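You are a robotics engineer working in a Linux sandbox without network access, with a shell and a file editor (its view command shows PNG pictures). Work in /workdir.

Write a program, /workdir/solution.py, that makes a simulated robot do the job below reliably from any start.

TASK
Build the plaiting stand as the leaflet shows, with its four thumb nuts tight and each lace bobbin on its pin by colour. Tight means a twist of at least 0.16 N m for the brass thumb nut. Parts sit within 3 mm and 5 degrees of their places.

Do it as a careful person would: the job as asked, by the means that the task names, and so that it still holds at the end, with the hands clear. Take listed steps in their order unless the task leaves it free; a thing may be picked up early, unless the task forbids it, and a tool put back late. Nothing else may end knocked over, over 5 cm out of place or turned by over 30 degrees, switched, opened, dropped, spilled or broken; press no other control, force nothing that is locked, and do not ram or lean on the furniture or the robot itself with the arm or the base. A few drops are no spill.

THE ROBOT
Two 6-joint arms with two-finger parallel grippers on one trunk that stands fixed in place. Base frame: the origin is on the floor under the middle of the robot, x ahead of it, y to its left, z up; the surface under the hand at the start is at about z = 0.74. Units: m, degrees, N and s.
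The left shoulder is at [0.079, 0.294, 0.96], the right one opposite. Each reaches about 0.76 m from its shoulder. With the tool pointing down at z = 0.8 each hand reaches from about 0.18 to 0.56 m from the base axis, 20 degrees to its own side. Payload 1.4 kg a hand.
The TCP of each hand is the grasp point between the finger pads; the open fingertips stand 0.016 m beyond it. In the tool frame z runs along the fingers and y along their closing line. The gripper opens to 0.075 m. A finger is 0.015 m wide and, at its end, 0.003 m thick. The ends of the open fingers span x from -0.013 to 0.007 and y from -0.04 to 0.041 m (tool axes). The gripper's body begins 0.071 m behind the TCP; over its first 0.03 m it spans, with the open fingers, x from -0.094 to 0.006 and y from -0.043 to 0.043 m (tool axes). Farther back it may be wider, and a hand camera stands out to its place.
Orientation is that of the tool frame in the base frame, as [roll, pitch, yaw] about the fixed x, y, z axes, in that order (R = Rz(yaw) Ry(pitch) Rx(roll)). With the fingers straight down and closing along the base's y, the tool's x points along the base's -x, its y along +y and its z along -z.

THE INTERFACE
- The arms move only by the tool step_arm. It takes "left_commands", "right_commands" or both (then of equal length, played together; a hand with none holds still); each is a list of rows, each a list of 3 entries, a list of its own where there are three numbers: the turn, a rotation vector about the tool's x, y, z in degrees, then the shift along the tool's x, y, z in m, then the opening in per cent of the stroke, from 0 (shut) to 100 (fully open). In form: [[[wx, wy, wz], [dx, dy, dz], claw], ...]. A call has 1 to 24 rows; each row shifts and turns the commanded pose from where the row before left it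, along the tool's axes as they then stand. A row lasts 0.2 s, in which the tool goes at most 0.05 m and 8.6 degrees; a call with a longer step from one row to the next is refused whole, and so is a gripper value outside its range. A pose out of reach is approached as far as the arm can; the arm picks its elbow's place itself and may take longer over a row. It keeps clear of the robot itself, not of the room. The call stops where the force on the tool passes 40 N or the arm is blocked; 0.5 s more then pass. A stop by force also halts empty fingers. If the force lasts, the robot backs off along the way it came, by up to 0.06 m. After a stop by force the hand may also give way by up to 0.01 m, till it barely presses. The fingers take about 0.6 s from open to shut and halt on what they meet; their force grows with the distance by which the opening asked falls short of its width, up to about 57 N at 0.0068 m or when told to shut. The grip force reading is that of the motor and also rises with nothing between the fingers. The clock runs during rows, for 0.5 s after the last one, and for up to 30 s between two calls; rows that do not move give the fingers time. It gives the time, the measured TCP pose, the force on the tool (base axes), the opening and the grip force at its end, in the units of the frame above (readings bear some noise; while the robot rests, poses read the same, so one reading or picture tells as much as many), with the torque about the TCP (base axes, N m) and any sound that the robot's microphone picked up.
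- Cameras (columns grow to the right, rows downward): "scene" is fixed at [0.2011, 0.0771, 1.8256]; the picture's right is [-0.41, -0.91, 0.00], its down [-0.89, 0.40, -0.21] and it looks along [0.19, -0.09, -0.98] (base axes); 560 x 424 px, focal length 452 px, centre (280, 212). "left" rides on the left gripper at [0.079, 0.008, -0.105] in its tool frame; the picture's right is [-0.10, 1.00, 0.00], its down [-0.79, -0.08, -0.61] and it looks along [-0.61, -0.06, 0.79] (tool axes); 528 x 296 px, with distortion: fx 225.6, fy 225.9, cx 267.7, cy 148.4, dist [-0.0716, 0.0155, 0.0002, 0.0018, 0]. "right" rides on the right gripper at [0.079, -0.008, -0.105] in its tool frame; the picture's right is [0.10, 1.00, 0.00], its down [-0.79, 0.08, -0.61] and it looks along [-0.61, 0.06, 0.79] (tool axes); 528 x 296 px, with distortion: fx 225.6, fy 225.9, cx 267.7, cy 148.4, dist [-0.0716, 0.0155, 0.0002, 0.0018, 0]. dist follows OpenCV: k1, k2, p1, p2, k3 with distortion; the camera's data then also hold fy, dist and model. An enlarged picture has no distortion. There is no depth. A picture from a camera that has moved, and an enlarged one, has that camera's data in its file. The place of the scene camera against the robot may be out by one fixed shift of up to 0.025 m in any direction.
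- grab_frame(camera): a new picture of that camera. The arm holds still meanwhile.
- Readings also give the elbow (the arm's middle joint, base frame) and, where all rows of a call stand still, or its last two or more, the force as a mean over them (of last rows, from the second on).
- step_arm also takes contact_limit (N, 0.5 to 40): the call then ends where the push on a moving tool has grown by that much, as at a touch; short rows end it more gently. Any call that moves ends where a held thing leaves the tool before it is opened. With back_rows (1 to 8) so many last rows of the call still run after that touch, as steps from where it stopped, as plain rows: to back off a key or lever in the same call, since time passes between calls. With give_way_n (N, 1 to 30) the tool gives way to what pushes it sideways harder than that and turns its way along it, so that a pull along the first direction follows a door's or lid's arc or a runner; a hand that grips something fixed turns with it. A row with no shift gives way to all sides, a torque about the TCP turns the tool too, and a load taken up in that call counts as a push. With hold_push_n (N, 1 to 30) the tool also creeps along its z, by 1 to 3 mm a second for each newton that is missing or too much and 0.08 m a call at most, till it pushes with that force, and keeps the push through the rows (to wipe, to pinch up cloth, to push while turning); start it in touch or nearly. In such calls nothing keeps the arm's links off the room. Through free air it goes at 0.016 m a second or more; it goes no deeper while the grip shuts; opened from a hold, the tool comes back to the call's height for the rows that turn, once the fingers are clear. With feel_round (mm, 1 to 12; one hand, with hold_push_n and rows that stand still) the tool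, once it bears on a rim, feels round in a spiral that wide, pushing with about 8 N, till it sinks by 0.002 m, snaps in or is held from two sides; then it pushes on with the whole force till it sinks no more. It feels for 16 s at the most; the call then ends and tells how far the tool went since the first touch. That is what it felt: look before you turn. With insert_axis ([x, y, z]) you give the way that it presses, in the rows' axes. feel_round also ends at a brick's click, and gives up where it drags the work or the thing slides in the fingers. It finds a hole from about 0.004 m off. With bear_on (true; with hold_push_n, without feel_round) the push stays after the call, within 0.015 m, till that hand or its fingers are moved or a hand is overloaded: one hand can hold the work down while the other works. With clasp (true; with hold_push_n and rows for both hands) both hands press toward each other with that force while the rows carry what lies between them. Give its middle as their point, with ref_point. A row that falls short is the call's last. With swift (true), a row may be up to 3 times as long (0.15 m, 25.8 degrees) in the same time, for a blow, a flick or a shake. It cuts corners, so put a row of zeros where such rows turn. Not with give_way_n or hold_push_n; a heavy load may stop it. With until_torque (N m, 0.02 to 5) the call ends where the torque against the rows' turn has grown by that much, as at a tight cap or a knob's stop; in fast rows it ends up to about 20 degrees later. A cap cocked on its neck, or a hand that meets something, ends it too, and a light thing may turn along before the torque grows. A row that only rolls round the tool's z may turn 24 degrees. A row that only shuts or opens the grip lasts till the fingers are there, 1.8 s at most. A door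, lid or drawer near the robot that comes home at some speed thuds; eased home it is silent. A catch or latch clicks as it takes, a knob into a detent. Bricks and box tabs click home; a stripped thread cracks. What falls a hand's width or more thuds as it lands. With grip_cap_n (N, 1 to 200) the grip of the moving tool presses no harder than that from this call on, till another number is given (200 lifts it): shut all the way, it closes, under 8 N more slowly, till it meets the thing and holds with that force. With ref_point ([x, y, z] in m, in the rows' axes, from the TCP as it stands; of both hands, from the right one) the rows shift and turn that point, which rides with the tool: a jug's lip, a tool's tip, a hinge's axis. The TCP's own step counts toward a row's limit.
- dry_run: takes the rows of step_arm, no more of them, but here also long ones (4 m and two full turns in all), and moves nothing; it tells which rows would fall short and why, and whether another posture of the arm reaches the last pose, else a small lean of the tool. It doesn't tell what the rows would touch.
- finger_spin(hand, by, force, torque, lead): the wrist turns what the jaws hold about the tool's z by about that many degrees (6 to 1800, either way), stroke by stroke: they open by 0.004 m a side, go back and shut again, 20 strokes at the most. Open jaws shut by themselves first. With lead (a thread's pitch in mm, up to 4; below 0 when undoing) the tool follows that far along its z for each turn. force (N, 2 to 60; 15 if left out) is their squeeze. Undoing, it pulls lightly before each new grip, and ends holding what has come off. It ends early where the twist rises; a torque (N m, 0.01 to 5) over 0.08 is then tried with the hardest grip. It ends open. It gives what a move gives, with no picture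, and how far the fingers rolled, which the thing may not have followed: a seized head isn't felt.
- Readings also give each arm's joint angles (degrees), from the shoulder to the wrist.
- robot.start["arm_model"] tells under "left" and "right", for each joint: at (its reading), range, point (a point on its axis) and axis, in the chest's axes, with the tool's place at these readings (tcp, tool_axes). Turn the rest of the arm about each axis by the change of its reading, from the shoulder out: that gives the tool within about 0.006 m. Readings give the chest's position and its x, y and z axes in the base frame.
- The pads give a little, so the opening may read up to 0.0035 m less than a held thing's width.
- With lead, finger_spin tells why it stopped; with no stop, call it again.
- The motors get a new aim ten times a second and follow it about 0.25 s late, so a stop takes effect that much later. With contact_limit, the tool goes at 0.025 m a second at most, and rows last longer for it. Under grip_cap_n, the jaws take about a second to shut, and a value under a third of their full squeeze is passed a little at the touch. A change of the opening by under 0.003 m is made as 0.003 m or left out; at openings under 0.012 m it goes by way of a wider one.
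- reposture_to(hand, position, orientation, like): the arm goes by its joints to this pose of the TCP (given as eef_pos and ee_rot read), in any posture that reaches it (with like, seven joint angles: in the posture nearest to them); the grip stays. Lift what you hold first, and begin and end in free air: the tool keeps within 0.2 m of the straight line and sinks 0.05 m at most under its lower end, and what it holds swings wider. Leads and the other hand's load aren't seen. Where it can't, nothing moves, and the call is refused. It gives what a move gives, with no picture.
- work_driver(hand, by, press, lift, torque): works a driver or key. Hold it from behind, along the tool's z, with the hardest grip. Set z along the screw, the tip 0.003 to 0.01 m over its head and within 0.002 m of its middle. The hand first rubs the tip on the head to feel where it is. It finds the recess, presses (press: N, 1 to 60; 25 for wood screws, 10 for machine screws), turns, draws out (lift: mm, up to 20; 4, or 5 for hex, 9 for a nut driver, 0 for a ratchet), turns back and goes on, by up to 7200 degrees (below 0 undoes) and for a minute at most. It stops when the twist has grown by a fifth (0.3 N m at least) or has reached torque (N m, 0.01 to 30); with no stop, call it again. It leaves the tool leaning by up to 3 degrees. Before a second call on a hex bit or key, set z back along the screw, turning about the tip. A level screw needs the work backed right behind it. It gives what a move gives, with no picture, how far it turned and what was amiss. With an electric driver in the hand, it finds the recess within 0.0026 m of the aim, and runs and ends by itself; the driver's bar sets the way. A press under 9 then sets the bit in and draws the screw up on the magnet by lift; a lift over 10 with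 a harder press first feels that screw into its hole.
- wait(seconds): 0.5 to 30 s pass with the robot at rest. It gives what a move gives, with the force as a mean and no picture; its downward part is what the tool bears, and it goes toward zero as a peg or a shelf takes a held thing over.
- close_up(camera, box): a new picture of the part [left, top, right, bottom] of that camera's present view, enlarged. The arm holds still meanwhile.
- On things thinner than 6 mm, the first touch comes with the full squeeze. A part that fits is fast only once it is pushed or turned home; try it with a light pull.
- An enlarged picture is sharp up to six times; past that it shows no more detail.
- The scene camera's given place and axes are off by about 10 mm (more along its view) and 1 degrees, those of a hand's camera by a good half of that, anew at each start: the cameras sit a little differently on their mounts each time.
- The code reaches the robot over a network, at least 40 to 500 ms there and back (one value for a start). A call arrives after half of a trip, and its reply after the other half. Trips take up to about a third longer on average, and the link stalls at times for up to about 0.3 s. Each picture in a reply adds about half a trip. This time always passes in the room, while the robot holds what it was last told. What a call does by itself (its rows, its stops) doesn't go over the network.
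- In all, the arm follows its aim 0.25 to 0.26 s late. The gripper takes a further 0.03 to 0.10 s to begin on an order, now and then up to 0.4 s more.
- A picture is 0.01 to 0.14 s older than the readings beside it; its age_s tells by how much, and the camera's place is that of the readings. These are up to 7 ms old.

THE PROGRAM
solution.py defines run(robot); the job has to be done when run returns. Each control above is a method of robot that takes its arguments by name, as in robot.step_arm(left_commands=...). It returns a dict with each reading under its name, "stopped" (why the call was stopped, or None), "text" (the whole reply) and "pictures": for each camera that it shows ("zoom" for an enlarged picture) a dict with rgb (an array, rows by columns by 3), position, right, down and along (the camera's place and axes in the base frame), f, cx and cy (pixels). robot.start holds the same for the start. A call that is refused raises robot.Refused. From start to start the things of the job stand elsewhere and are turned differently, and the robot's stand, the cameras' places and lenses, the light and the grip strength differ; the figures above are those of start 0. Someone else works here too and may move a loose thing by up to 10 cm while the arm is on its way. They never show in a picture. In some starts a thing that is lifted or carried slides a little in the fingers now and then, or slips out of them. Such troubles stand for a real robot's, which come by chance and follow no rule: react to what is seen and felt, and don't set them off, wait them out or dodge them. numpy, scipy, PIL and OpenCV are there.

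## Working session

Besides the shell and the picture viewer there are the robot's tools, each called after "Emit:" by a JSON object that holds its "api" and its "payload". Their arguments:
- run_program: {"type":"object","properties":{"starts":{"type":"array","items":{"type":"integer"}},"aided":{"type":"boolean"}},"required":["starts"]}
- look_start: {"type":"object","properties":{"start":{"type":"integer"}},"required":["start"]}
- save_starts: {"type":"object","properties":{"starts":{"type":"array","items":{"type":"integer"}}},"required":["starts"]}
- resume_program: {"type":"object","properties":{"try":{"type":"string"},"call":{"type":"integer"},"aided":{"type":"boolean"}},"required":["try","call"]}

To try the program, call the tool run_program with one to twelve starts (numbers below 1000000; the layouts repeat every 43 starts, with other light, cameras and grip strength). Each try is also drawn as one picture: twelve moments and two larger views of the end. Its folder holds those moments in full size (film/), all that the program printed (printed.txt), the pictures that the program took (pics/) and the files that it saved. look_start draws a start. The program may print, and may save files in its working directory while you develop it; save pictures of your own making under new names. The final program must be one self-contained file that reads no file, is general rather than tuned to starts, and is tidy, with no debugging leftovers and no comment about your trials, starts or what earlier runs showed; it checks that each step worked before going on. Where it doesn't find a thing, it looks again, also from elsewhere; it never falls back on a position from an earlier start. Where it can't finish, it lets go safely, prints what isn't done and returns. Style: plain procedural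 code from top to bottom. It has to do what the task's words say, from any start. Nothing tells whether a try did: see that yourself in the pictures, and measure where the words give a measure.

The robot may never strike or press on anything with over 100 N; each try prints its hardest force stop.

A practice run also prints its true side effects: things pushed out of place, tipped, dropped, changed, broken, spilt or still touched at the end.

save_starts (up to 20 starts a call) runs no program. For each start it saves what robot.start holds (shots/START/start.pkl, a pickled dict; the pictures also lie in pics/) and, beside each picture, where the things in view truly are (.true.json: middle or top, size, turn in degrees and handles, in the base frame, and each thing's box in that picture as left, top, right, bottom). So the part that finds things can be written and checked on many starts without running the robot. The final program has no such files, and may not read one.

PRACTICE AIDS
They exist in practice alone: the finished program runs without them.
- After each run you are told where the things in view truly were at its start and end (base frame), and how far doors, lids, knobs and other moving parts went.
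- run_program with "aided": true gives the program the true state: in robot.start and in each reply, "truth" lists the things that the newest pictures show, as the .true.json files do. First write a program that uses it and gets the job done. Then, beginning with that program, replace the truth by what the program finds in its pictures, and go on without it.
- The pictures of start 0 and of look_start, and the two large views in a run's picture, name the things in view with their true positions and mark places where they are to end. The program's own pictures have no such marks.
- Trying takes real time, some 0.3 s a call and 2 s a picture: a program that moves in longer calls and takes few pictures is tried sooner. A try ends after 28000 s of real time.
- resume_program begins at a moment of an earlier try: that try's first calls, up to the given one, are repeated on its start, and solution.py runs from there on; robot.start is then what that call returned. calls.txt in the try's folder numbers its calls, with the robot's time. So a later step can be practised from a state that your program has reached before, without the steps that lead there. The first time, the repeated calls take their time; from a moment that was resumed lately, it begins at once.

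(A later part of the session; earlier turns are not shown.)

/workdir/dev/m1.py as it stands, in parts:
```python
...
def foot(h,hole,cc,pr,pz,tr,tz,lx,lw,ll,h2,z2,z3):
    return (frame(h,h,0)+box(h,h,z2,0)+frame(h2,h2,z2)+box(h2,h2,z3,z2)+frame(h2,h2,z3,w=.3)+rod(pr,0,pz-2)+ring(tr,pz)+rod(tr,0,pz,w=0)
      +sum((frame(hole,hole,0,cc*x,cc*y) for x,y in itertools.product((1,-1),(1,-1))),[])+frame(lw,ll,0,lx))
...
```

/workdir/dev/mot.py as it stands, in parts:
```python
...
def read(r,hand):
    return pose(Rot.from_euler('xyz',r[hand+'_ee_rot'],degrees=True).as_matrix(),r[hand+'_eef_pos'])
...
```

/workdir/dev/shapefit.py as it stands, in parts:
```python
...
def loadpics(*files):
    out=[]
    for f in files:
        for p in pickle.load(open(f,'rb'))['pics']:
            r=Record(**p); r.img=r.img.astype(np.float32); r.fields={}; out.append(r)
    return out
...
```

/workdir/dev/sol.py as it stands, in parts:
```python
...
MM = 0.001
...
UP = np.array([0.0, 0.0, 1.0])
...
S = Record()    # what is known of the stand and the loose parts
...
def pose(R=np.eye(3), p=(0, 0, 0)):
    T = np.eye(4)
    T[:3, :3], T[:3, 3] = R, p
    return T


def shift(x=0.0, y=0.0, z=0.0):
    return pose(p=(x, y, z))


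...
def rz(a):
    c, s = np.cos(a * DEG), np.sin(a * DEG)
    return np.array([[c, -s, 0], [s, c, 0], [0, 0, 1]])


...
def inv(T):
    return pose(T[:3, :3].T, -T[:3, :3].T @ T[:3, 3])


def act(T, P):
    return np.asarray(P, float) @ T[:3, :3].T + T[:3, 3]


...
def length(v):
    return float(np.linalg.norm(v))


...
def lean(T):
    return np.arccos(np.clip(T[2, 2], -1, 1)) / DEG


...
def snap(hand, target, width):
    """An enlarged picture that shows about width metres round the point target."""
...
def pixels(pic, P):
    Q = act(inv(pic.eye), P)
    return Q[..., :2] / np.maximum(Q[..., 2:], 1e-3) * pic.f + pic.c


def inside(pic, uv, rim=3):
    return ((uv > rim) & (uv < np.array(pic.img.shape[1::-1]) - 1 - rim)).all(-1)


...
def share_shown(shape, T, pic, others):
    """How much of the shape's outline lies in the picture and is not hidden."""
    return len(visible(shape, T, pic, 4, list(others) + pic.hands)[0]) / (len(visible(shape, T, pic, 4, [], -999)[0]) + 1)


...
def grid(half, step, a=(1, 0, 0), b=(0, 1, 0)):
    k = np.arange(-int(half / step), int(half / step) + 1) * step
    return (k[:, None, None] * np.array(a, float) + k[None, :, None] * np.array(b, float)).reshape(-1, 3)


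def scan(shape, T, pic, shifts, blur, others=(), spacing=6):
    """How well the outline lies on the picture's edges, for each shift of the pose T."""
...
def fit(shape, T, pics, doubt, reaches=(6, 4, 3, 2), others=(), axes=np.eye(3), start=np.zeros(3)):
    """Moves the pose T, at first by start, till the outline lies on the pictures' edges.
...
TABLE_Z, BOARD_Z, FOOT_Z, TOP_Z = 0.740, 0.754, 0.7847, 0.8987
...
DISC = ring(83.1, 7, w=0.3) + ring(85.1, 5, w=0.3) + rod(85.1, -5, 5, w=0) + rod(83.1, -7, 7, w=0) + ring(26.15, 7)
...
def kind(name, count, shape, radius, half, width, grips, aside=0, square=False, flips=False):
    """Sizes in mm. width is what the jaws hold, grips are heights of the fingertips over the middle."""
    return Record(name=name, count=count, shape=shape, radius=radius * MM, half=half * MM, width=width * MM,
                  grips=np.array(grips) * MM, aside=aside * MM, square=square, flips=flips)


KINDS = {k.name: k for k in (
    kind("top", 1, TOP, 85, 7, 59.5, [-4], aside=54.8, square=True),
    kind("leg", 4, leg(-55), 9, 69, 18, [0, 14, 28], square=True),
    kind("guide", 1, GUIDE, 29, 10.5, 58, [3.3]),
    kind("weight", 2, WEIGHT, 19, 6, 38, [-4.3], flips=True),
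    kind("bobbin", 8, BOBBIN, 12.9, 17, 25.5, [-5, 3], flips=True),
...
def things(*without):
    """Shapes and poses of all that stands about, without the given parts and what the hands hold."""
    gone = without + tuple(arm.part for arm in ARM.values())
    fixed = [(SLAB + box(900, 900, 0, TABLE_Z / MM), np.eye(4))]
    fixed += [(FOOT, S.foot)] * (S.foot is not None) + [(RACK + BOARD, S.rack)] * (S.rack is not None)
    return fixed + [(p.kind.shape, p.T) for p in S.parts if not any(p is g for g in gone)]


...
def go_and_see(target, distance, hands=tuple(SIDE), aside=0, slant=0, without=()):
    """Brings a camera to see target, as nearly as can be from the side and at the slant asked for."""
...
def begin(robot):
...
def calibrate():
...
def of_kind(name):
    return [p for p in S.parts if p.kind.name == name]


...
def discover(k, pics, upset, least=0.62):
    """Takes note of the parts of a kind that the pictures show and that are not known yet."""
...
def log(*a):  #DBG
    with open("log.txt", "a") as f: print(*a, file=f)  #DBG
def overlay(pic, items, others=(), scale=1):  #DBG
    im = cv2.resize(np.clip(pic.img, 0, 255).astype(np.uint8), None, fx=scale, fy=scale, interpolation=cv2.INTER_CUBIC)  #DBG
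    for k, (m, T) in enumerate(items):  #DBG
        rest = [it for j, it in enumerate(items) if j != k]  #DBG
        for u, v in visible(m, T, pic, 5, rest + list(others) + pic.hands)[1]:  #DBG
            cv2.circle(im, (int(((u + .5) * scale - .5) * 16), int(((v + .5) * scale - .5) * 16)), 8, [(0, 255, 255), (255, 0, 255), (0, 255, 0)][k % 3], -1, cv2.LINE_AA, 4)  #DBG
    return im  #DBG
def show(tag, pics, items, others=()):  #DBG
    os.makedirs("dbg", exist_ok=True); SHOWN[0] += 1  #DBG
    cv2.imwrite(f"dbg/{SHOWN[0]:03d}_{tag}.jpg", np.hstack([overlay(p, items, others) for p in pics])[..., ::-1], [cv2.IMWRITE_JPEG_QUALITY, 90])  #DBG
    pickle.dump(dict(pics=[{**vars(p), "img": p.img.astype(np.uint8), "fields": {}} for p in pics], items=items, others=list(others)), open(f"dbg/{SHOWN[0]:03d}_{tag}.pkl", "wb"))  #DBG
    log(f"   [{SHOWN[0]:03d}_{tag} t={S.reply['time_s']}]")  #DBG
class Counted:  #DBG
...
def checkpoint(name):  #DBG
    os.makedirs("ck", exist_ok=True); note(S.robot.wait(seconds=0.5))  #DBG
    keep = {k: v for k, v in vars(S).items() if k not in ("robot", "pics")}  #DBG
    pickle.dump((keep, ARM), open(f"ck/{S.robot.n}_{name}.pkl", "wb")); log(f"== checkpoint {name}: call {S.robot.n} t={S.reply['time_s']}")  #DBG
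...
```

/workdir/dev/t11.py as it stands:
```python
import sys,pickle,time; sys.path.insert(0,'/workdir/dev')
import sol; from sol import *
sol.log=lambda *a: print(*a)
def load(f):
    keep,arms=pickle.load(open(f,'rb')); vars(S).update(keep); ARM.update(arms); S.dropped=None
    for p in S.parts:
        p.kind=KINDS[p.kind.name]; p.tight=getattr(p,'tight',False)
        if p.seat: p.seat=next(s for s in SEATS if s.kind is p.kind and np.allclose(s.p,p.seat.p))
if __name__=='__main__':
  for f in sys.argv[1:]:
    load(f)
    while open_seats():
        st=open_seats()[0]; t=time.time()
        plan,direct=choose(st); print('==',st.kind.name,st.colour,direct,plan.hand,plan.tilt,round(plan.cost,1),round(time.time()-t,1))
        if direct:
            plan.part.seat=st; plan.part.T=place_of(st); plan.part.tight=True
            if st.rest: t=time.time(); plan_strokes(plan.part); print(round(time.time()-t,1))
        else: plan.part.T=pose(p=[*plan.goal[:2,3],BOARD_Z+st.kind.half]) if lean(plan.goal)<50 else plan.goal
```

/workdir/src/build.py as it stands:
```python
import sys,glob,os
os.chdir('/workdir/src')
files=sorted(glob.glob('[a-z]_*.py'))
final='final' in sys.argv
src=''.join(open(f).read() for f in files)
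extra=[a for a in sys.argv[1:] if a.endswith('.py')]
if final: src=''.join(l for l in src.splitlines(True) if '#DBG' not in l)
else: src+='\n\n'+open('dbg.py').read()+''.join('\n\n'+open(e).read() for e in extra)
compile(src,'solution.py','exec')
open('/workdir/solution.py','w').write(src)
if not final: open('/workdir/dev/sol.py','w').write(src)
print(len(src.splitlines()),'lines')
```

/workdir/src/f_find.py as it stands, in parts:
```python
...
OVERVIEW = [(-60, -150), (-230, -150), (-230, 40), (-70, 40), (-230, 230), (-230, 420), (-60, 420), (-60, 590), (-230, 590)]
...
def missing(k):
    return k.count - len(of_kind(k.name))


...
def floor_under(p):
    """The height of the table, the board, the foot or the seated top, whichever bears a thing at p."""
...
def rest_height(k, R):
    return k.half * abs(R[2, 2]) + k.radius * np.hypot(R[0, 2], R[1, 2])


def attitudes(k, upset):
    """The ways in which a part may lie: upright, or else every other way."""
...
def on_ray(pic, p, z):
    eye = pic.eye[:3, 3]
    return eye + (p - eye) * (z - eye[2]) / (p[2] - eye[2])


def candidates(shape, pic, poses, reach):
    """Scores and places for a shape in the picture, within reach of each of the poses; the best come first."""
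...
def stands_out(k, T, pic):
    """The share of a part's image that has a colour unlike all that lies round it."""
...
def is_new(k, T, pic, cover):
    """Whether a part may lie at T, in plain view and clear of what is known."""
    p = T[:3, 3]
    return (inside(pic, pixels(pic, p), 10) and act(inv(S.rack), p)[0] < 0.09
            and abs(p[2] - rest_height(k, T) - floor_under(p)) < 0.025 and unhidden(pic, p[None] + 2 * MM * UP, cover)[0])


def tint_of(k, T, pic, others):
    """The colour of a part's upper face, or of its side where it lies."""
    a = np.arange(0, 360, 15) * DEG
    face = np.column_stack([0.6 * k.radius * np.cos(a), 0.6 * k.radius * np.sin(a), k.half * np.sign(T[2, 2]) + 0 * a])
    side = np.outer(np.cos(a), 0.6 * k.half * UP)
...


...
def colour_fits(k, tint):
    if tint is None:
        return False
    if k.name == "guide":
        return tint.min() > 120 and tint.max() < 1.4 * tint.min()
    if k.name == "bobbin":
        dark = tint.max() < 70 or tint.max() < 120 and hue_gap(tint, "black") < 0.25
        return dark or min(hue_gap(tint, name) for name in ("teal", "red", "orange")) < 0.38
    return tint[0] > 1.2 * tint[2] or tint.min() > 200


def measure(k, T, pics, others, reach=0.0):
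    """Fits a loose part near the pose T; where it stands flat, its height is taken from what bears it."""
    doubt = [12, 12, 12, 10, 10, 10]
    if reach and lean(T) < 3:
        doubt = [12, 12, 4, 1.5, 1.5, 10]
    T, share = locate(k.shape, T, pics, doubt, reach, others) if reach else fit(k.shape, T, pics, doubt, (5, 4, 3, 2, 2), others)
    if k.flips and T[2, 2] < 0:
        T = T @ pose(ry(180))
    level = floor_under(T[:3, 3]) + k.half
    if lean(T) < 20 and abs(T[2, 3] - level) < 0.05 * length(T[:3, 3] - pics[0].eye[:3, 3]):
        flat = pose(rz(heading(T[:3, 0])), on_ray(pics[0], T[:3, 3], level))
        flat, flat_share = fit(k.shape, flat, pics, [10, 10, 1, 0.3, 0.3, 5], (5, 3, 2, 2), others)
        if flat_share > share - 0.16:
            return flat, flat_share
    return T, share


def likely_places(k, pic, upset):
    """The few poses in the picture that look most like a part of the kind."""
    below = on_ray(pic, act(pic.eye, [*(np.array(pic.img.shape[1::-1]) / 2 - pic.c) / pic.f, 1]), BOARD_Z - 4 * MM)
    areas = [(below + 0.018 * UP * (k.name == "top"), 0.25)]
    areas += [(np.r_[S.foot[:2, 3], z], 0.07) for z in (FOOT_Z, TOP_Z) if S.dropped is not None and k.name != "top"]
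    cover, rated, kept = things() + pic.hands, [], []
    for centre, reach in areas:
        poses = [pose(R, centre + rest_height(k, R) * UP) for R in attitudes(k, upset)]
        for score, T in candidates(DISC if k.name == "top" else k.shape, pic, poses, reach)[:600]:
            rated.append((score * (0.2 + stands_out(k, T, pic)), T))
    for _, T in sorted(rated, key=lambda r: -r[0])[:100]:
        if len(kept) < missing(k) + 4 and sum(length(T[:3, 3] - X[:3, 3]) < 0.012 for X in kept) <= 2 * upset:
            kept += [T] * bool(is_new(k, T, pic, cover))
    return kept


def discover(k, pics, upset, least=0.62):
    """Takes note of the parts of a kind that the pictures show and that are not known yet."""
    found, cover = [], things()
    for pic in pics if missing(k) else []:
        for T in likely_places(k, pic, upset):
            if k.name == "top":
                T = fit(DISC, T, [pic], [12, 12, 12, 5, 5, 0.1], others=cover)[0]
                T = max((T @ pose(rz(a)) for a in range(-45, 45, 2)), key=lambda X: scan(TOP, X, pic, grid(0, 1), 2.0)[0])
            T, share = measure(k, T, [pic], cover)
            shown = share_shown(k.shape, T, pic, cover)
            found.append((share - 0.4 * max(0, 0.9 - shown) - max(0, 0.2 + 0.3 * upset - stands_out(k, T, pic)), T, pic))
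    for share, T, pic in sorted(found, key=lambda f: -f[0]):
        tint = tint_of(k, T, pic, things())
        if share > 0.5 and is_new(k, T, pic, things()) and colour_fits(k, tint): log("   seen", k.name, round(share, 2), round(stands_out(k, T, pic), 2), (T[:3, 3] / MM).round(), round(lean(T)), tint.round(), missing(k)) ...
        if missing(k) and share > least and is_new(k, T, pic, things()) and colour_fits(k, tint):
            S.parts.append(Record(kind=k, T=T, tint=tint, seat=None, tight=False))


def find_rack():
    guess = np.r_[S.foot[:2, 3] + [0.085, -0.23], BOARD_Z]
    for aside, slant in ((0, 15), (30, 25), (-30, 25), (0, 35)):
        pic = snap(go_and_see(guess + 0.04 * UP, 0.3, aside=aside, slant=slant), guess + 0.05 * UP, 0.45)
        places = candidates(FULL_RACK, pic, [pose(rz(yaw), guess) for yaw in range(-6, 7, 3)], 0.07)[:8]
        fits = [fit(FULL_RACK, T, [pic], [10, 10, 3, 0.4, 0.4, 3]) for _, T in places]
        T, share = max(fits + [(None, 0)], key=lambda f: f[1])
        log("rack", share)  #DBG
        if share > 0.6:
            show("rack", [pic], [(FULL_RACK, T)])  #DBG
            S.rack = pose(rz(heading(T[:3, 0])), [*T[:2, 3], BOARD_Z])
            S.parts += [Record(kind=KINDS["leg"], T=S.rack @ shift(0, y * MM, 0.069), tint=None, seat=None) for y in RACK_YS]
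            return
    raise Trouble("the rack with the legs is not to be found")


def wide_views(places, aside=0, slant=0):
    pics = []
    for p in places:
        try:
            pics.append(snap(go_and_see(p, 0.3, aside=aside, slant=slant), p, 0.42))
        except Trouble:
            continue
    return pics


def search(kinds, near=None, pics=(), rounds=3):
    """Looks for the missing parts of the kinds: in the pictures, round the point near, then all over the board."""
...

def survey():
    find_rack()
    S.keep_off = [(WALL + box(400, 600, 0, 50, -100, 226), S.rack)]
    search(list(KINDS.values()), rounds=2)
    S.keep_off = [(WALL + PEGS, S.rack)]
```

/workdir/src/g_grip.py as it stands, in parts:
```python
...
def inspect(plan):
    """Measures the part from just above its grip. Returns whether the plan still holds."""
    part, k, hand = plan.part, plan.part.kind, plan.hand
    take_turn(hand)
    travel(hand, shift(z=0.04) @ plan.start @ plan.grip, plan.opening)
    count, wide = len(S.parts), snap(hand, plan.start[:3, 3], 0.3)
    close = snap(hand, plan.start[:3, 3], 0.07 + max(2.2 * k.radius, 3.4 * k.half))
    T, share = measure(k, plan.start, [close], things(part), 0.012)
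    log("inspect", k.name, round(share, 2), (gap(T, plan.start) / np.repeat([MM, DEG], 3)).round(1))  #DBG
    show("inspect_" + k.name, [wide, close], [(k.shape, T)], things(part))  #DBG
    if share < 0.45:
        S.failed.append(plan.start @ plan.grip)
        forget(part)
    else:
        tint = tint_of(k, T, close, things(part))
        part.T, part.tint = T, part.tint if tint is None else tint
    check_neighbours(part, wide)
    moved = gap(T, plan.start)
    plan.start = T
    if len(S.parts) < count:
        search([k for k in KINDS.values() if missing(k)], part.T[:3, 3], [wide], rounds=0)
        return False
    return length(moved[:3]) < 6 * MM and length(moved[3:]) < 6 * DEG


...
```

```bash
cd /workdir/dev; cat > t17.py <<'EOF'
from t11 import *
from shapefit import loadpics
s=int(sys.argv[1]); load(f'state{s}.pkl'); S.parts=[p for p in S.parts if p.kind.name!='bobbin']
pics=loadpics(f'/workdir/runs/010_start{s}/dbg/021_survey.pkl')
k=KINDS['bobbin']
for upset in (False,True):
    t=time.time(); discover(k,pics,upset); print('--',time.time()-t)
ims=[overlay(p,[(q.kind.shape,q.T) for q in of_kind('bobbin')],scale=1.5) for p in pics[:4]]
cv2.imwrite(f'/tmp/d{s}.png',np.vstack([np.hstack(ims[i:i+2]) for i in (0,2)])[...,::-1])
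EOF
export OMP_NUM_THREADS=1 OPENBLAS_NUM_THREADS=1; (python3 t17.py 19 > /tmp/o1 2>&1 &  python3 t17.py 11 > /tmp/o2 2>&1; wait); cat /tmp/o1 /tmp/o2
```

```text
   seen bobbin 0.82 0.87 [ 414. -274.  771.] 0 [57. 54. 54.] 8
   seen bobbin 0.81 0.89 [ 477. -190.  771.] 0 [163.  59.  49.] 7
   seen bobbin 0.79 1.0 [ 373. -133.  771.] 0 [129.  52.  50.] 6
   seen bobbin 0.79 0.93 [373. -76. 771.] 0 [ 56. 132. 133.] 5
   seen bobbin 0.78 0.86 [443. -75. 771.] 0 [45. 42. 41.] 4
   seen bobbin 0.69 1.0 [ 373. -188.  771.] 0 [225. 127.  66.] 3
   seen bobbin 0.68 1.0 [ 443. -132.  771.] 0 [175.  98.  51.] 2
-- 5.974109411239624
   seen bobbin 0.68 0.8 [580. -86. 771.] 46 [109. 107.  99.] 1
   seen bobbin 0.66 0.82 [537. -23. 771.] 52 [ 99. 109.  97.] 0
   seen bobbin 0.63 0.79 [537.  -6. 771.] 52 [102. 112.  99.] 0
   seen bobbin 0.61 0.8 [537.   3. 771.] 53 [101. 110.  98.] 0
   seen bobbin 0.6 0.64 [536.  64. 770.] 53 [ 97. 105.  93.] 0
   seen bobbin 0.59 0.9 [ 482. -347.  763.] 88 [22. 81. 79.] 0
   seen bobbin 0.55 0.95 [460. 406. 763.] 89 [116. 116. 111.] 0
   seen bobbin 0.52 0.7 [479. 406. 764.] 89 [115. 115. 110.] 0
-- 44.39923048019409
   seen bobbin 0.82 1.0 [ 387. -287.  771.] 0 [156.  57.  54.] 8
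   seen bobbin 0.81 1.0 [ 318. -229.  771.] 0 [165.  70.  70.] 7
   seen bobbin 0.78 0.98 [ 364. -367.  757.] 0 [50. 46. 45.] 6
   seen bobbin 0.77 0.9 [ 336. -174.  771.] 0 [ 45. 136. 140.] 5
   seen bobbin 0.77 0.81 [ 388. -173.  771.] 0 [64. 63. 66.] 4
   seen bobbin 0.71 1.0 [ 369. -236.  771.] 0 [221. 129.  72.] 3
   seen bobbin 0.6 1.0 [ 313. -287.  771.] 0 [219. 129.  69.] 2
-- 5.600811243057251
   seen bobbin 0.7 0.79 [ 354. -357.  768.] 20 [54. 52. 54.] 2
   seen bobbin 0.61 0.7 [ 545. -368.  761.] 89 [94. 65. 39.] 1
   seen bobbin 0.59 0.65 [ 545. -370.  763.] 89 [93. 64. 38.] 1
   seen bobbin 0.56 0.77 [ 452. -264.  772.] 44 [117. 118. 116.] 1
   seen bobbin 0.51 0.58 [ 318. -257.  762.] 90 [76. 75. 72.] 1
   seen bobbin 0.51 0.99 [ 324. -184.  772.] 46 [25. 42. 38.] 1
   seen bobbin 0.5 1.0 [262. 215. 772.] 26 [159. 129.  62.] 1
-- 44.49943494796753
```

View /tmp/d19.png

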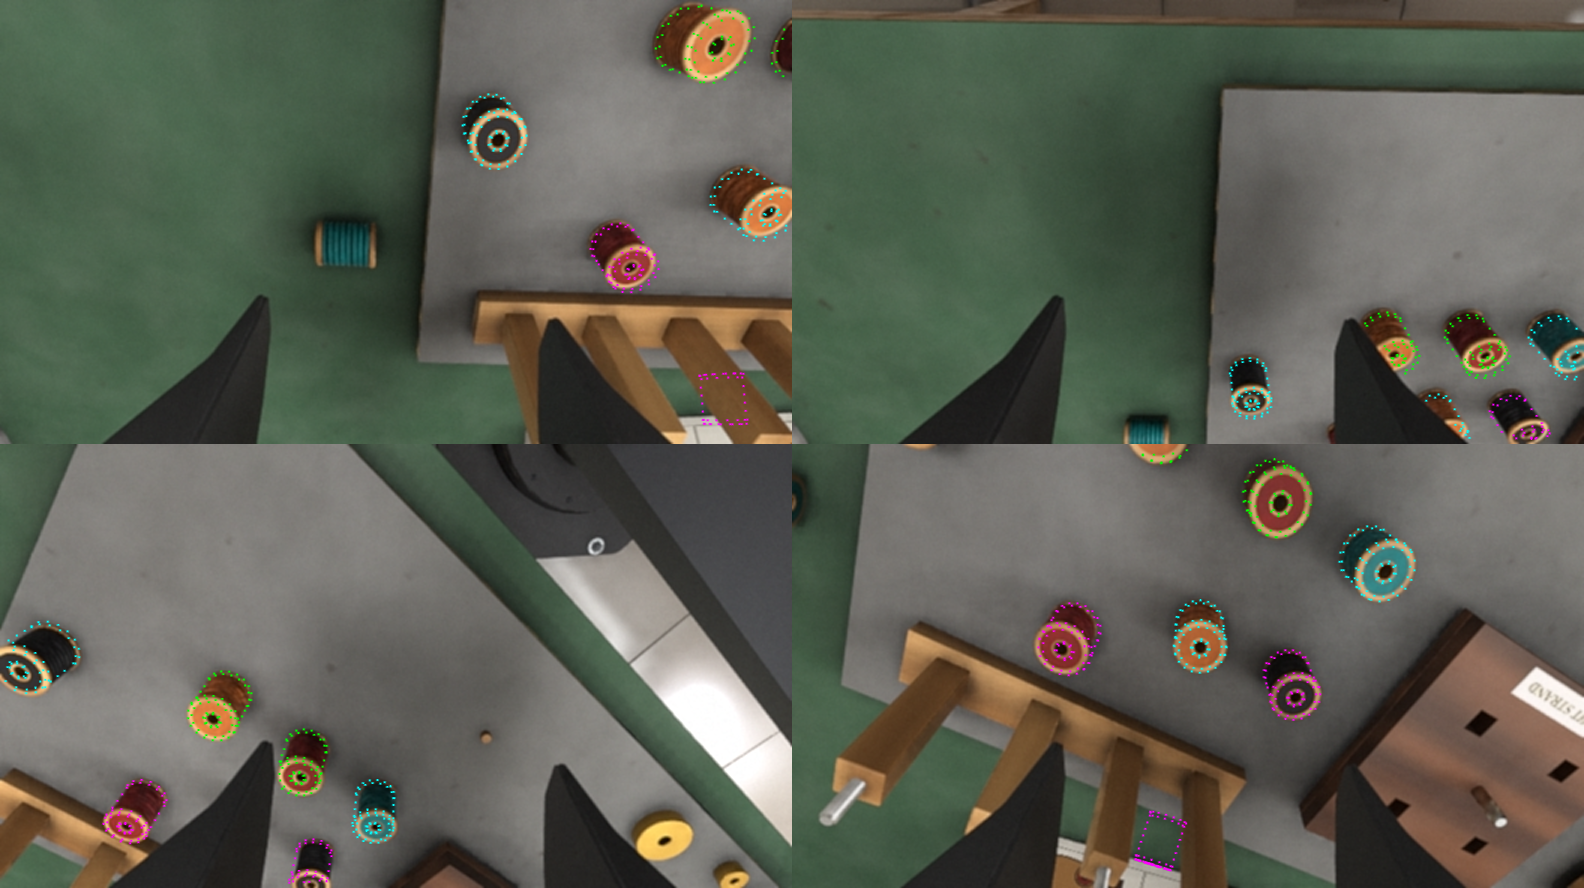

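View /tmp/d11.png

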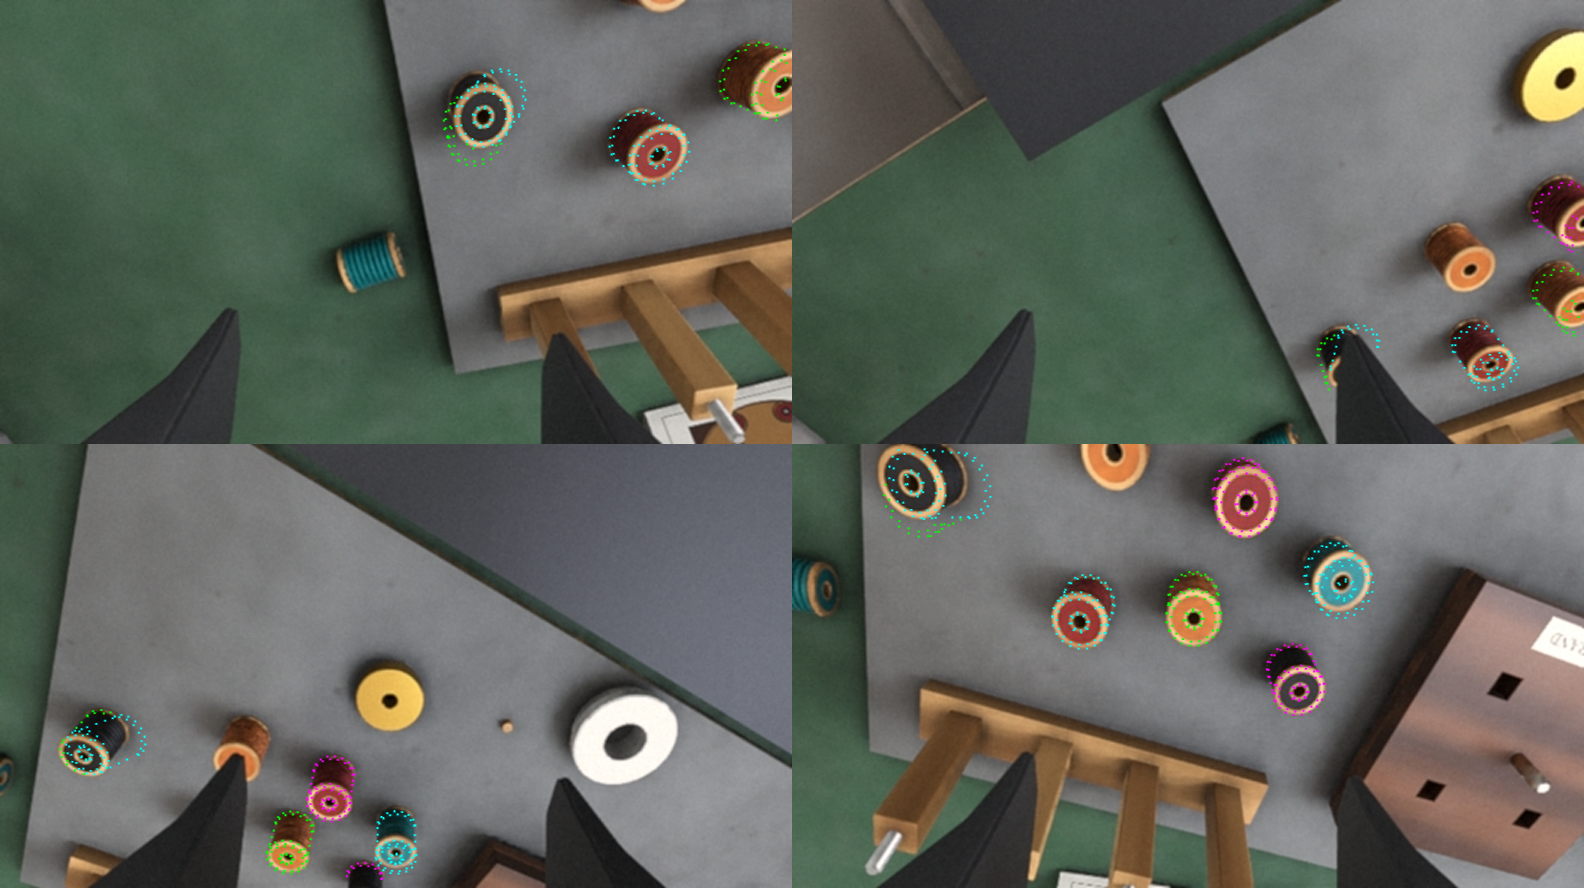

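```bash
cd /workdir/src && cp f_find.py /workdir/dev/f_find_old.py && python3 - <<'EOF'
def sub(f,a,b):
    s=open(f).read(); assert s.count(a)==1,(f,a,s.count(a)); open(f,'w').write(s.replace(a,b))
s=open('f_find.py').read()
i=s.index('def likely_places('); j=s.index('def find_rack(')
s=s[:i]+'''def likely_places(k, pic, upset):
    """The few places in a wide picture that look most like a part of the kind."""
    below = on_ray(pic, act(pic.eye, [*(np.array(pic.img.shape[1::-1]) / 2 - pic.c) / pic.f, 1]), BOARD_Z - 4 * MM)
    areas = [(below + 0.018 * UP * (k.name == "top"), 0.25)]
    areas += [(np.r_[S.foot[:2, 3], z], 0.07) for z in (FOOT_Z, TOP_Z) if S.dropped is not None and k.name != "top"]
    cover, rated, kept = things() + pic.hands, [], []
    for centre, reach in areas:
        poses = [pose(R, centre + rest_height(k, R) * UP) for R in attitudes(k, upset)]
        for score, T in candidates(DISC if k.name == "top" else k.shape, pic, poses, reach)[:600]:
            rated.append((score * (0.2 + stands_out(k, T, pic)), T))
    for rating, T in sorted(rated, key=lambda r: -r[0])[:100]:
        if len(kept) < missing(k) + 1 and rating > 0.25 and all(length(T[:3, 3] - p) > 0.015 for p in kept):
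            if is_new(k, T, pic, cover) and colour_fits(k, tint_of(k, T, pic, cover)):
                log("   likely", k.name, round(rating, 2), (T[:3, 3] / MM).round(), round(lean(T)))  #DBG
                kept.append(T[:3, 3])
    return kept


def close_width(k):
    return 0.07 + max(2.2 * k.radius, 3.4 * k.half)


def examine(k, p, pic, cover):
    """The pose in which a part near the point p fits an enlarged picture best, and how well."""
    spins = [rz(a) for a in range(0, 90, 3)] if k.name == "top" else [np.eye(3)]
    shifts, tried = grid(0.008 + 0.1 * k.radius, 3 * length(p - pic.eye[:3, 3]) / pic.f), []
    for R, spin in itertools.product(attitudes(k, False) + attitudes(k, True), spins):
        T = pose(R @ spin, on_ray(pic, p, floor_under(p) + rest_height(k, R) + 0.014 * (k.name == "top")))
        scores = scan(k.shape, T, pic, shifts, 3.5, cover + pic.hands, 10)
        tried.append((scores.max() + 0.1 * (lean(T) < 1), shift(*shifts[scores.argmax()]) @ T))
    fits = [measure(k, T, [pic], cover) for _, T in sorted(tried, key=lambda t: -t[0])[:6]]
    T, share = max(fits, key=lambda f: f[1] + 0.08 * (lean(f[0]) < 3))
    return T, share - 0.4 * max(0, 0.85 - share_shown(k.shape, T, pic, cover)) - max(0, 0.4 - stands_out(k, T, pic))


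def discover(k, hand, wide, upset, least):
    """Takes note of the parts of a kind that the hand's camera sees and that are not known yet."""
    for p in likely_places(k, wide, upset):
        if missing(k):
            pic, cover = snap(hand, p, close_width(k)), things()
            T, share = examine(k, p, pic, cover)
            tint = tint_of(k, T, pic, cover)
            log("   seen", k.name, round(share, 2), round(share_shown(k.shape, T, pic, cover), 2), round(stands_out(k, T, pic), 2), (T[:3, 3] / MM).round(), round(lean(T)), None if tint is None else tint.round(), missing(k), is_new(k, T, pic, cover), colour_fits(k, tint))  #DBG
            show("seen_" + k.name, [pic], [(k.shape, T)], cover)  #DBG
            if share > least and is_new(k, T, pic, cover) and colour_fits(k, tint):
                S.parts.append(Record(kind=k, T=T, tint=tint, seat=None, tight=False))


'''+s[j:]
i=s.index('def wide_views('); j=s.index('def survey(')
s=s[:i]+'''def search(kinds, near=None, rounds=3):
    """Looks for the missing parts of the kinds: round the point near, then all over the board."""
    board = [act(S.rack, np.array([x, y, 0]) * MM) for x, y in OVERVIEW]
    tours = [([near], 0, 0, 0.62), ([near], 50, 20, 0.6), ([near], -50, 20, 0.56)] * (near is not None)
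    tours += [(board, 0, 0, 0.62), (board[::-1], 40, 15, 0.58), (board, -40, 15, 0.52)][:rounds]
    for (places, aside, slant, least), upset in itertools.product(tours, (False, True)):
        for p in places:
            if not any(missing(k) for k in kinds):
                return
            try:
                hand = go_and_see(p, 0.3, aside=aside, slant=slant)
            except Trouble:
                continue
            wide = snap(hand, p, 0.42)
            for k in filter(missing, kinds):
                discover(k, hand, wide, upset, least)
            show("search", [wide], [(p.kind.shape, p.T) for p in S.parts])  #DBG


'''+s[j:]
open('f_find.py','w').write(s)
sub('f_find.py','''    p = T[:3, 3]
    return (inside(pic, pixels(pic, p), 10) and act(inv(S.rack), p)[0] < 0.09
''','''    p, core = T[:3, 3], lambda other: min(other.radius, other.half)
    return (inside(pic, pixels(pic, p), 10) and act(inv(S.rack), p)[0] < 0.09
            and all(length(p - q.T[:3, 3]) > core(k) + core(q.kind) - 2 * MM for q in S.parts)
''')
sub('f_find.py','tint.max() < 120 and hue_gap','tint.max() < 95 and hue_gap')
sub('f_find.py','''fit(k.shape, T, pics, doubt, (5, 4, 3, 2, 2), others)
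    if k.flips''','''fit(k.shape, T, pics, doubt, (10, 7, 5, 3, 2, 2), others)
    if k.flips''')
sub('g_grip.py','''snap(hand, plan.start[:3, 3], 0.07 + max(2.2 * k.radius, 3.4 * k.half))''','''snap(hand, plan.start[:3, 3], close_width(k))''')
sub('g_grip.py','''part.T[:3, 3], [wide], rounds=0)''','''part.T[:3, 3], rounds=0)''')
EOF
mkdir -p exp; cat > exp/only_survey.py <<'EOF'
def run(robot):
    robot = Counted(robot)
    begin(robot); calibrate()
    t0 = time.process_time(); survey(); checkpoint("survey")
    print("cpu", round(time.process_time() - t0), "missing", {k.name: missing(k) for k in KINDS.values() if missing(k)}, [(p.kind.name, round(lean(p.T)), (p.T[:3, 3] / MM).round().tolist()) for p in S.parts if lean(p.T) > 3])
EOF
python3 build.py exp/only_survey.py
```

```text
1846 lines
```

Emit:
{"api": "run_program", "payload": {"starts": [2,4,6,11,19]}}

```text
start 2: the program ran to its end; ended at 115 s after 83 calls; force stops 0; side effects: none; picture: runs/035_start2/film.png
truly, at the start (base frame, m): plaiting stand foot middle [0.445, 0.165, 0.784], turned -90.0 degrees; brass counterweight middle [0.243, 0.01, 0.76], turned -122.0 degrees; brass counterweight middle [0.229, -0.062, 0.757], turned -159.0 degrees; stand leg middle [0.53, 0.02, 0.823], turned -90.0 degrees; stand leg middle [0.53, -0.032, 0.823], turned -90.0 degrees; stand leg middle [0.53, -0.084, 0.823], turned -90.0 degrees; stand leg middle [0.53, -0.136, 0.823], turned -90.0 degrees; round stand top middle [0.47, 0.395, 0.784], turned -90.0 degrees; white lace guide middle [0.271, 0.161, 0.764], turned 99.0 degrees; red lace bobbin middle [0.375, -0.027, 0.771], turned -90.0 degrees; red lace bobbin middle [0.493, -0.109, 0.771], turned 15.0 degrees; black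 lace bobbin middle [0.445, 0.03, 0.771], turned -90.0 degrees; black lace bobbin middle [0.399, -0.182, 0.771], turned -154.0 degrees; teal lace bobbin middle [0.471, -0.186, 0.771], turned -60.0 degrees; teal lace bobbin middle [0.396, 0.022, 0.771], turned -177.0 degrees; orange lace bobbin middle [0.414, -0.09, 0.771], turned -26.0 degrees
truly, at the end (base frame, m): plaiting stand foot middle [0.445, 0.165, 0.784], turned -90.0 degrees; brass counterweight middle [0.243, 0.01, 0.76], turned -122.0 degrees; brass counterweight middle [0.229, -0.062, 0.757], turned -159.0 degrees; stand leg middle [0.53, 0.02, 0.823], turned -90.0 degrees; stand leg middle [0.53, -0.032, 0.823], turned -90.0 degrees; stand leg middle [0.53, -0.084, 0.823], turned -90.0 degrees; stand leg middle [0.53, -0.136, 0.823], turned -90.0 degrees; round stand top middle [0.47, 0.395, 0.784], turned -90.0 degrees; white lace guide middle [0.271, 0.161, 0.764], turned 99.0 degrees; red lace bobbin middle [0.375, -0.027, 0.771], turned -90.0 degrees; red lace bobbin middle [0.493, -0.109, 0.771], turned 15.0 degrees; black lace bobbin middle [0.445, 0.03, 0.771], turned -90.0 degrees; black lace bobbin middle [0.399, -0.182, 0.771], turned -154.0 degrees; teal lace bobbin middle [0.471, -0.186, 0.771], turned -60.0 degrees; teal lace bobbin middle [0.396, 0.022, 0.771], turned -177.0 degrees; orange lace bobbin middle [0.414, -0.09, 0.771], turned -26.0 degrees
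cpu 28 missing {} [('weight', 45, [216.0, -65.0, 756.0])]

start 4: the program crashed; ended at 0 s after 0 calls; force stops 0; side effects: none; picture: runs/035_start4/film.png
truly, at the start (base frame, m): plaiting stand foot middle [0.486, 0.088, 0.784], turned -179.0 degrees; brass counterweight middle [0.288, -0.052, 0.76], turned -129.0 degrees; brass counterweight middle [0.342, -0.12, 0.76], turned -89.0 degrees; stand leg middle [0.572, -0.086, 0.823], turned -92.0 degrees; stand leg middle [0.57, -0.138, 0.823], turned -92.0 degrees; stand leg middle [0.568, -0.19, 0.823], turned -92.0 degrees; stand leg middle [0.567, -0.242, 0.823], turned -92.0 degrees; round stand top middle [0.523, 0.291, 0.784], turned -92.0 degrees; white lace guide middle [0.314, 0.107, 0.764], turned -151.0 degrees; red lace bobbin middle [0.415, -0.128, 0.771], turned -92.0 degrees; red lace bobbin middle [0.525, -0.21, 0.771], turned 104.0 degrees; black lace bobbin middle [0.497, -0.052, 0.771], turned 169.0 degrees; black lace bobbin middle [0.438, -0.24, 0.771], turned -71.0 degrees; teal lace bobbin middle [0.458, -0.288, 0.771], turned -172.0 degrees; teal lace bobbin middle [0.436, -0.075, 0.771], turned -38.0 degrees; orange lace bobbin middle [0.446, -0.171, 0.771], turned 68.0 degrees
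truly, at the end (base frame, m): plaiting stand foot middle [0.486, 0.088, 0.784], turned -179.0 degrees; brass counterweight middle [0.288, -0.052, 0.76], turned -129.0 degrees; brass counterweight middle [0.342, -0.12, 0.76], turned -89.0 degrees; stand leg middle [0.572, -0.086, 0.823], turned -92.0 degrees; stand leg middle [0.57, -0.138, 0.823], turned -92.0 degrees; stand leg middle [0.568, -0.19, 0.823], turned -92.0 degrees; stand leg middle [0.567, -0.242, 0.823], turned -92.0 degrees; round stand top middle [0.523, 0.291, 0.784], turned -92.0 degrees; white lace guide middle [0.314, 0.107, 0.764], turned -151.0 degrees; red lace bobbin middle [0.415, -0.128, 0.771], turned -92.0 degrees; red lace bobbin middle [0.525, -0.21, 0.771], turned 104.0 degrees; black lace bobbin middle [0.497, -0.052, 0.771], turned 169.0 degrees; black lace bobbin middle [0.438, -0.24, 0.771], turned -71.0 degrees; teal lace bobbin middle [0.458, -0.288, 0.771], turned -172.0 degrees; teal lace bobbin middle [0.436, -0.075, 0.771], turned -38.0 degrees; orange lace bobbin middle [0.446, -0.171, 0.771], turned 68.0 degrees
Traceback (most recent call last):
  File "solution.py", line 1844, in run
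    begin(robot); calibrate()
                  ~~~~~~~~~^^
  File "solution.py", line 920, in calibrate
    find_foot()
    ~~~~~~~~~^^
  File "solution.py", line 881, in find_foot
    hand = go_and_see(target, 0.32, slant=10)
  File "solution.py", line 801, in go_and_see
    take_turn(hand)
    ~~~~~~~~~^^^^^^
  File "solution.py", line 776, in take_turn
    travel(other, rest, STROKE)
    ~~~~~~^^^^^^^^^^^^^^^^^^^^^
  File "solution.py", line 758, in travel
    raise Trouble(f"no clear way for the {hand} hand")
<run_path>.Trouble: no clear way for the right hand

start 6: the program ran to its end; ended at 109 s after 85 calls; force stops 0; side effects: none; picture: runs/035_start6/film.png
truly, at the start (base frame, m): plaiting stand foot middle [0.47, 0.164, 0.784], turned -4.0 degrees; brass counterweight middle [0.322, 0.067, 0.76], turned -120.0 degrees; brass counterweight middle [0.332, 0.399, 0.76], turned -75.0 degrees; stand leg middle [0.584, 0.018, 0.823], turned -91.0 degrees; stand leg middle [0.583, -0.034, 0.823], turned -91.0 degrees; stand leg middle [0.582, -0.086, 0.823], turned -91.0 degrees; stand leg middle [0.581, -0.138, 0.823], turned -91.0 degrees; round stand top middle [0.53, 0.394, 0.784], turned -91.0 degrees; white lace guide middle [0.313, 0.245, 0.764], turned -34.0 degrees; red lace bobbin middle [0.428, -0.026, 0.771], turned -91.0 degrees; red lace bobbin middle [0.497, -0.084, 0.771], turned -91.0 degrees; black lace bobbin middle [0.499, 0.03, 0.771], turned -91.0 degrees; black lace bobbin middle [0.545, -0.221, 0.752], turned 13.0 degrees; teal lace bobbin middle [0.538, -0.177, 0.771], turned -72.0 degrees; teal lace bobbin middle [0.453, 0.03, 0.771], turned 166.0 degrees; orange lace bobbin middle [0.427, -0.083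, 0.771], turned -91.0 degrees
truly, at the end (base frame, m): plaiting stand foot middle [0.47, 0.164, 0.784], turned -4.0 degrees; brass counterweight middle [0.322, 0.067, 0.76], turned -120.0 degrees; brass counterweight middle [0.332, 0.399, 0.76], turned -75.0 degrees; stand leg middle [0.584, 0.018, 0.823], turned -91.0 degrees; stand leg middle [0.583, -0.034, 0.823], turned -91.0 degrees; stand leg middle [0.582, -0.086, 0.823], turned -91.0 degrees; stand leg middle [0.581, -0.138, 0.823], turned -91.0 degrees; round stand top middle [0.53, 0.394, 0.784], turned -91.0 degrees; white lace guide middle [0.313, 0.245, 0.764], turned -34.0 degrees; red lace bobbin middle [0.428, -0.026, 0.771], turned -91.0 degrees; red lace bobbin middle [0.497, -0.084, 0.771], turned -91.0 degrees; black lace bobbin middle [0.499, 0.03, 0.771], turned -91.0 degrees; black lace bobbin middle [0.545, -0.221, 0.752], turned 13.0 degrees; teal lace bobbin middle [0.538, -0.177, 0.771], turned -72.0 degrees; teal lace bobbin middle [0.453, 0.03, 0.771], turned 166.0 degrees; orange lace bobbin middle [0.427, -0.083, 0.771], turned -91.0 degrees
cpu 28 missing {} [('bobbin', 89, [533.0, -224.0, 747.0]), ('nut', 38, [383.0, 81.0, 763.0]), ('nut', 26, [530.0, -269.0, 749.0])]

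start 11: the program ran to its end; ended at 120 s after 83 calls; force stops 0; side effects: none; picture: runs/035_start11/film.png
truly, at the start (base frame, m): plaiting stand foot middle [0.395, -0.035, 0.784], turned -90.0 degrees; brass counterweight middle [0.26, -0.221, 0.76], turned 99.0 degrees; brass counterweight middle [0.221, 0.115, 0.76], turned 137.0 degrees; stand leg middle [0.48, -0.18, 0.823], turned -90.0 degrees; stand leg middle [0.48, -0.232, 0.823], turned -90.0 degrees; stand leg middle [0.48, -0.284, 0.823], turned -90.0 degrees; stand leg middle [0.48, -0.336, 0.823], turned -90.0 degrees; round stand top middle [0.42, 0.195, 0.784], turned -90.0 degrees; white lace guide middle [0.215, -0.092, 0.764], turned -93.0 degrees; red lace bobbin middle [0.325, -0.227, 0.771], turned -90.0 degrees; red lace bobbin middle [0.395, -0.284, 0.771], turned -90.0 degrees; black lace bobbin middle [0.395, -0.17, 0.771], turned -90.0 degrees; black lace bobbin middle [0.361, -0.361, 0.771], turned 146.0 degrees; teal lace bobbin middle [0.434, -0.431, 0.752], turned 7.0 degrees; teal lace bobbin middle [0.341, -0.174, 0.771], turned -159.0 degrees; orange lace bobbin middle [0.325, -0.284, 0.771], turned -90.0 degrees
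truly, at the end (base frame, m): plaiting stand foot middle [0.395, -0.035, 0.784], turned -90.0 degrees; brass counterweight middle [0.26, -0.221, 0.76], turned 99.0 degrees; brass counterweight middle [0.221, 0.115, 0.76], turned 137.0 degrees; stand leg middle [0.48, -0.18, 0.823], turned -90.0 degrees; stand leg middle [0.48, -0.232, 0.823], turned -90.0 degrees; stand leg middle [0.48, -0.284, 0.823], turned -90.0 degrees; stand leg middle [0.48, -0.336, 0.823], turned -90.0 degrees; round stand top middle [0.42, 0.195, 0.784], turned -90.0 degrees; white lace guide middle [0.215, -0.092, 0.764], turned -93.0 degrees; red lace bobbin middle [0.325, -0.227, 0.771], turned -90.0 degrees; red lace bobbin middle [0.395, -0.284, 0.771], turned -90.0 degrees; black lace bobbin middle [0.395, -0.17, 0.771], turned -90.0 degrees; black lace bobbin middle [0.361, -0.361, 0.771], turned 146.0 degrees; teal lace bobbin middle [0.434, -0.431, 0.752], turned 7.0 degrees; teal lace bobbin middle [0.341, -0.174, 0.771], turned -159.0 degrees; orange lace bobbin middle [0.325, -0.284, 0.771], turned -90.0 degrees
cpu 29 missing {} [('bobbin', 89, [424.0, -432.0, 749.0])]

start 19: the program ran to its end; ended at 137 s after 103 calls; force stops 0; side effects: none; picture: runs/035_start19/film.png
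truly, at the start (base frame, m): plaiting stand foot middle [0.431, 0.058, 0.784], turned -90.0 degrees; brass counterweight middle [0.252, 0.095, 0.76], turned -84.0 degrees; brass counterweight middle [0.253, 0.219, 0.76], turned -175.0 degrees; stand leg middle [0.516, -0.087, 0.823], turned -90.0 degrees; stand leg middle [0.516, -0.139, 0.823], turned -90.0 degrees; stand leg middle [0.515, -0.191, 0.823], turned -90.0 degrees; stand leg middle [0.515, -0.243, 0.823], turned -90.0 degrees; round stand top middle [0.456, 0.288, 0.784], turned -90.0 degrees; white lace guide middle [0.324, 0.431, 0.76], turned 78.0 degrees; red lace bobbin middle [0.361, -0.134, 0.771], turned -90.0 degrees; red lace bobbin middle [0.463, -0.194, 0.771], turned 140.0 degrees; black lace bobbin middle [0.431, -0.077, 0.771], turned -90.0 degrees; black lace bobbin middle [0.4, -0.276, 0.771], turned -62.0 degrees; teal lace bobbin middle [0.472, -0.35, 0.752], turned -1.0 degrees; teal lace bobbin middle [0.361, -0.077, 0.771], turned -90.0 degrees; orange lace bobbin middle [0.36, -0.191, 0.771], turned -90.0 degrees
truly, at the end (base frame, m): plaiting stand foot middle [0.431, 0.058, 0.784], turned -90.0 degrees; brass counterweight middle [0.252, 0.095, 0.76], turned -84.0 degrees; brass counterweight middle [0.253, 0.219, 0.76], turned -175.0 degrees; stand leg middle [0.516, -0.087, 0.823], turned -90.0 degrees; stand leg middle [0.516, -0.139, 0.823], turned -90.0 degrees; stand leg middle [0.515, -0.191, 0.823], turned -90.0 degrees; stand leg middle [0.515, -0.243, 0.823], turned -90.0 degrees; round stand top middle [0.456, 0.288, 0.784], turned -90.0 degrees; white lace guide middle [0.324, 0.431, 0.76], turned 78.0 degrees; red lace bobbin middle [0.361, -0.134,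 0.771], turned -90.0 degrees; red lace bobbin middle [0.463, -0.194, 0.771], turned 140.0 degrees; black lace bobbin middle [0.431, -0.077, 0.771], turned -90.0 degrees; black lace bobbin middle [0.4, -0.276, 0.771], turned -62.0 degrees; teal lace bobbin middle [0.472, -0.35, 0.752], turned -1.0 degrees; teal lace bobbin middle [0.361, -0.077, 0.771], turned -90.0 degrees; orange lace bobbin middle [0.36, -0.191, 0.771], turned -90.0 degrees
cpu 41 missing {} [('guide', 25, [329.0, 435.0, 759.0]), ('bobbin', 89, [485.0, -346.0, 751.0])]
```

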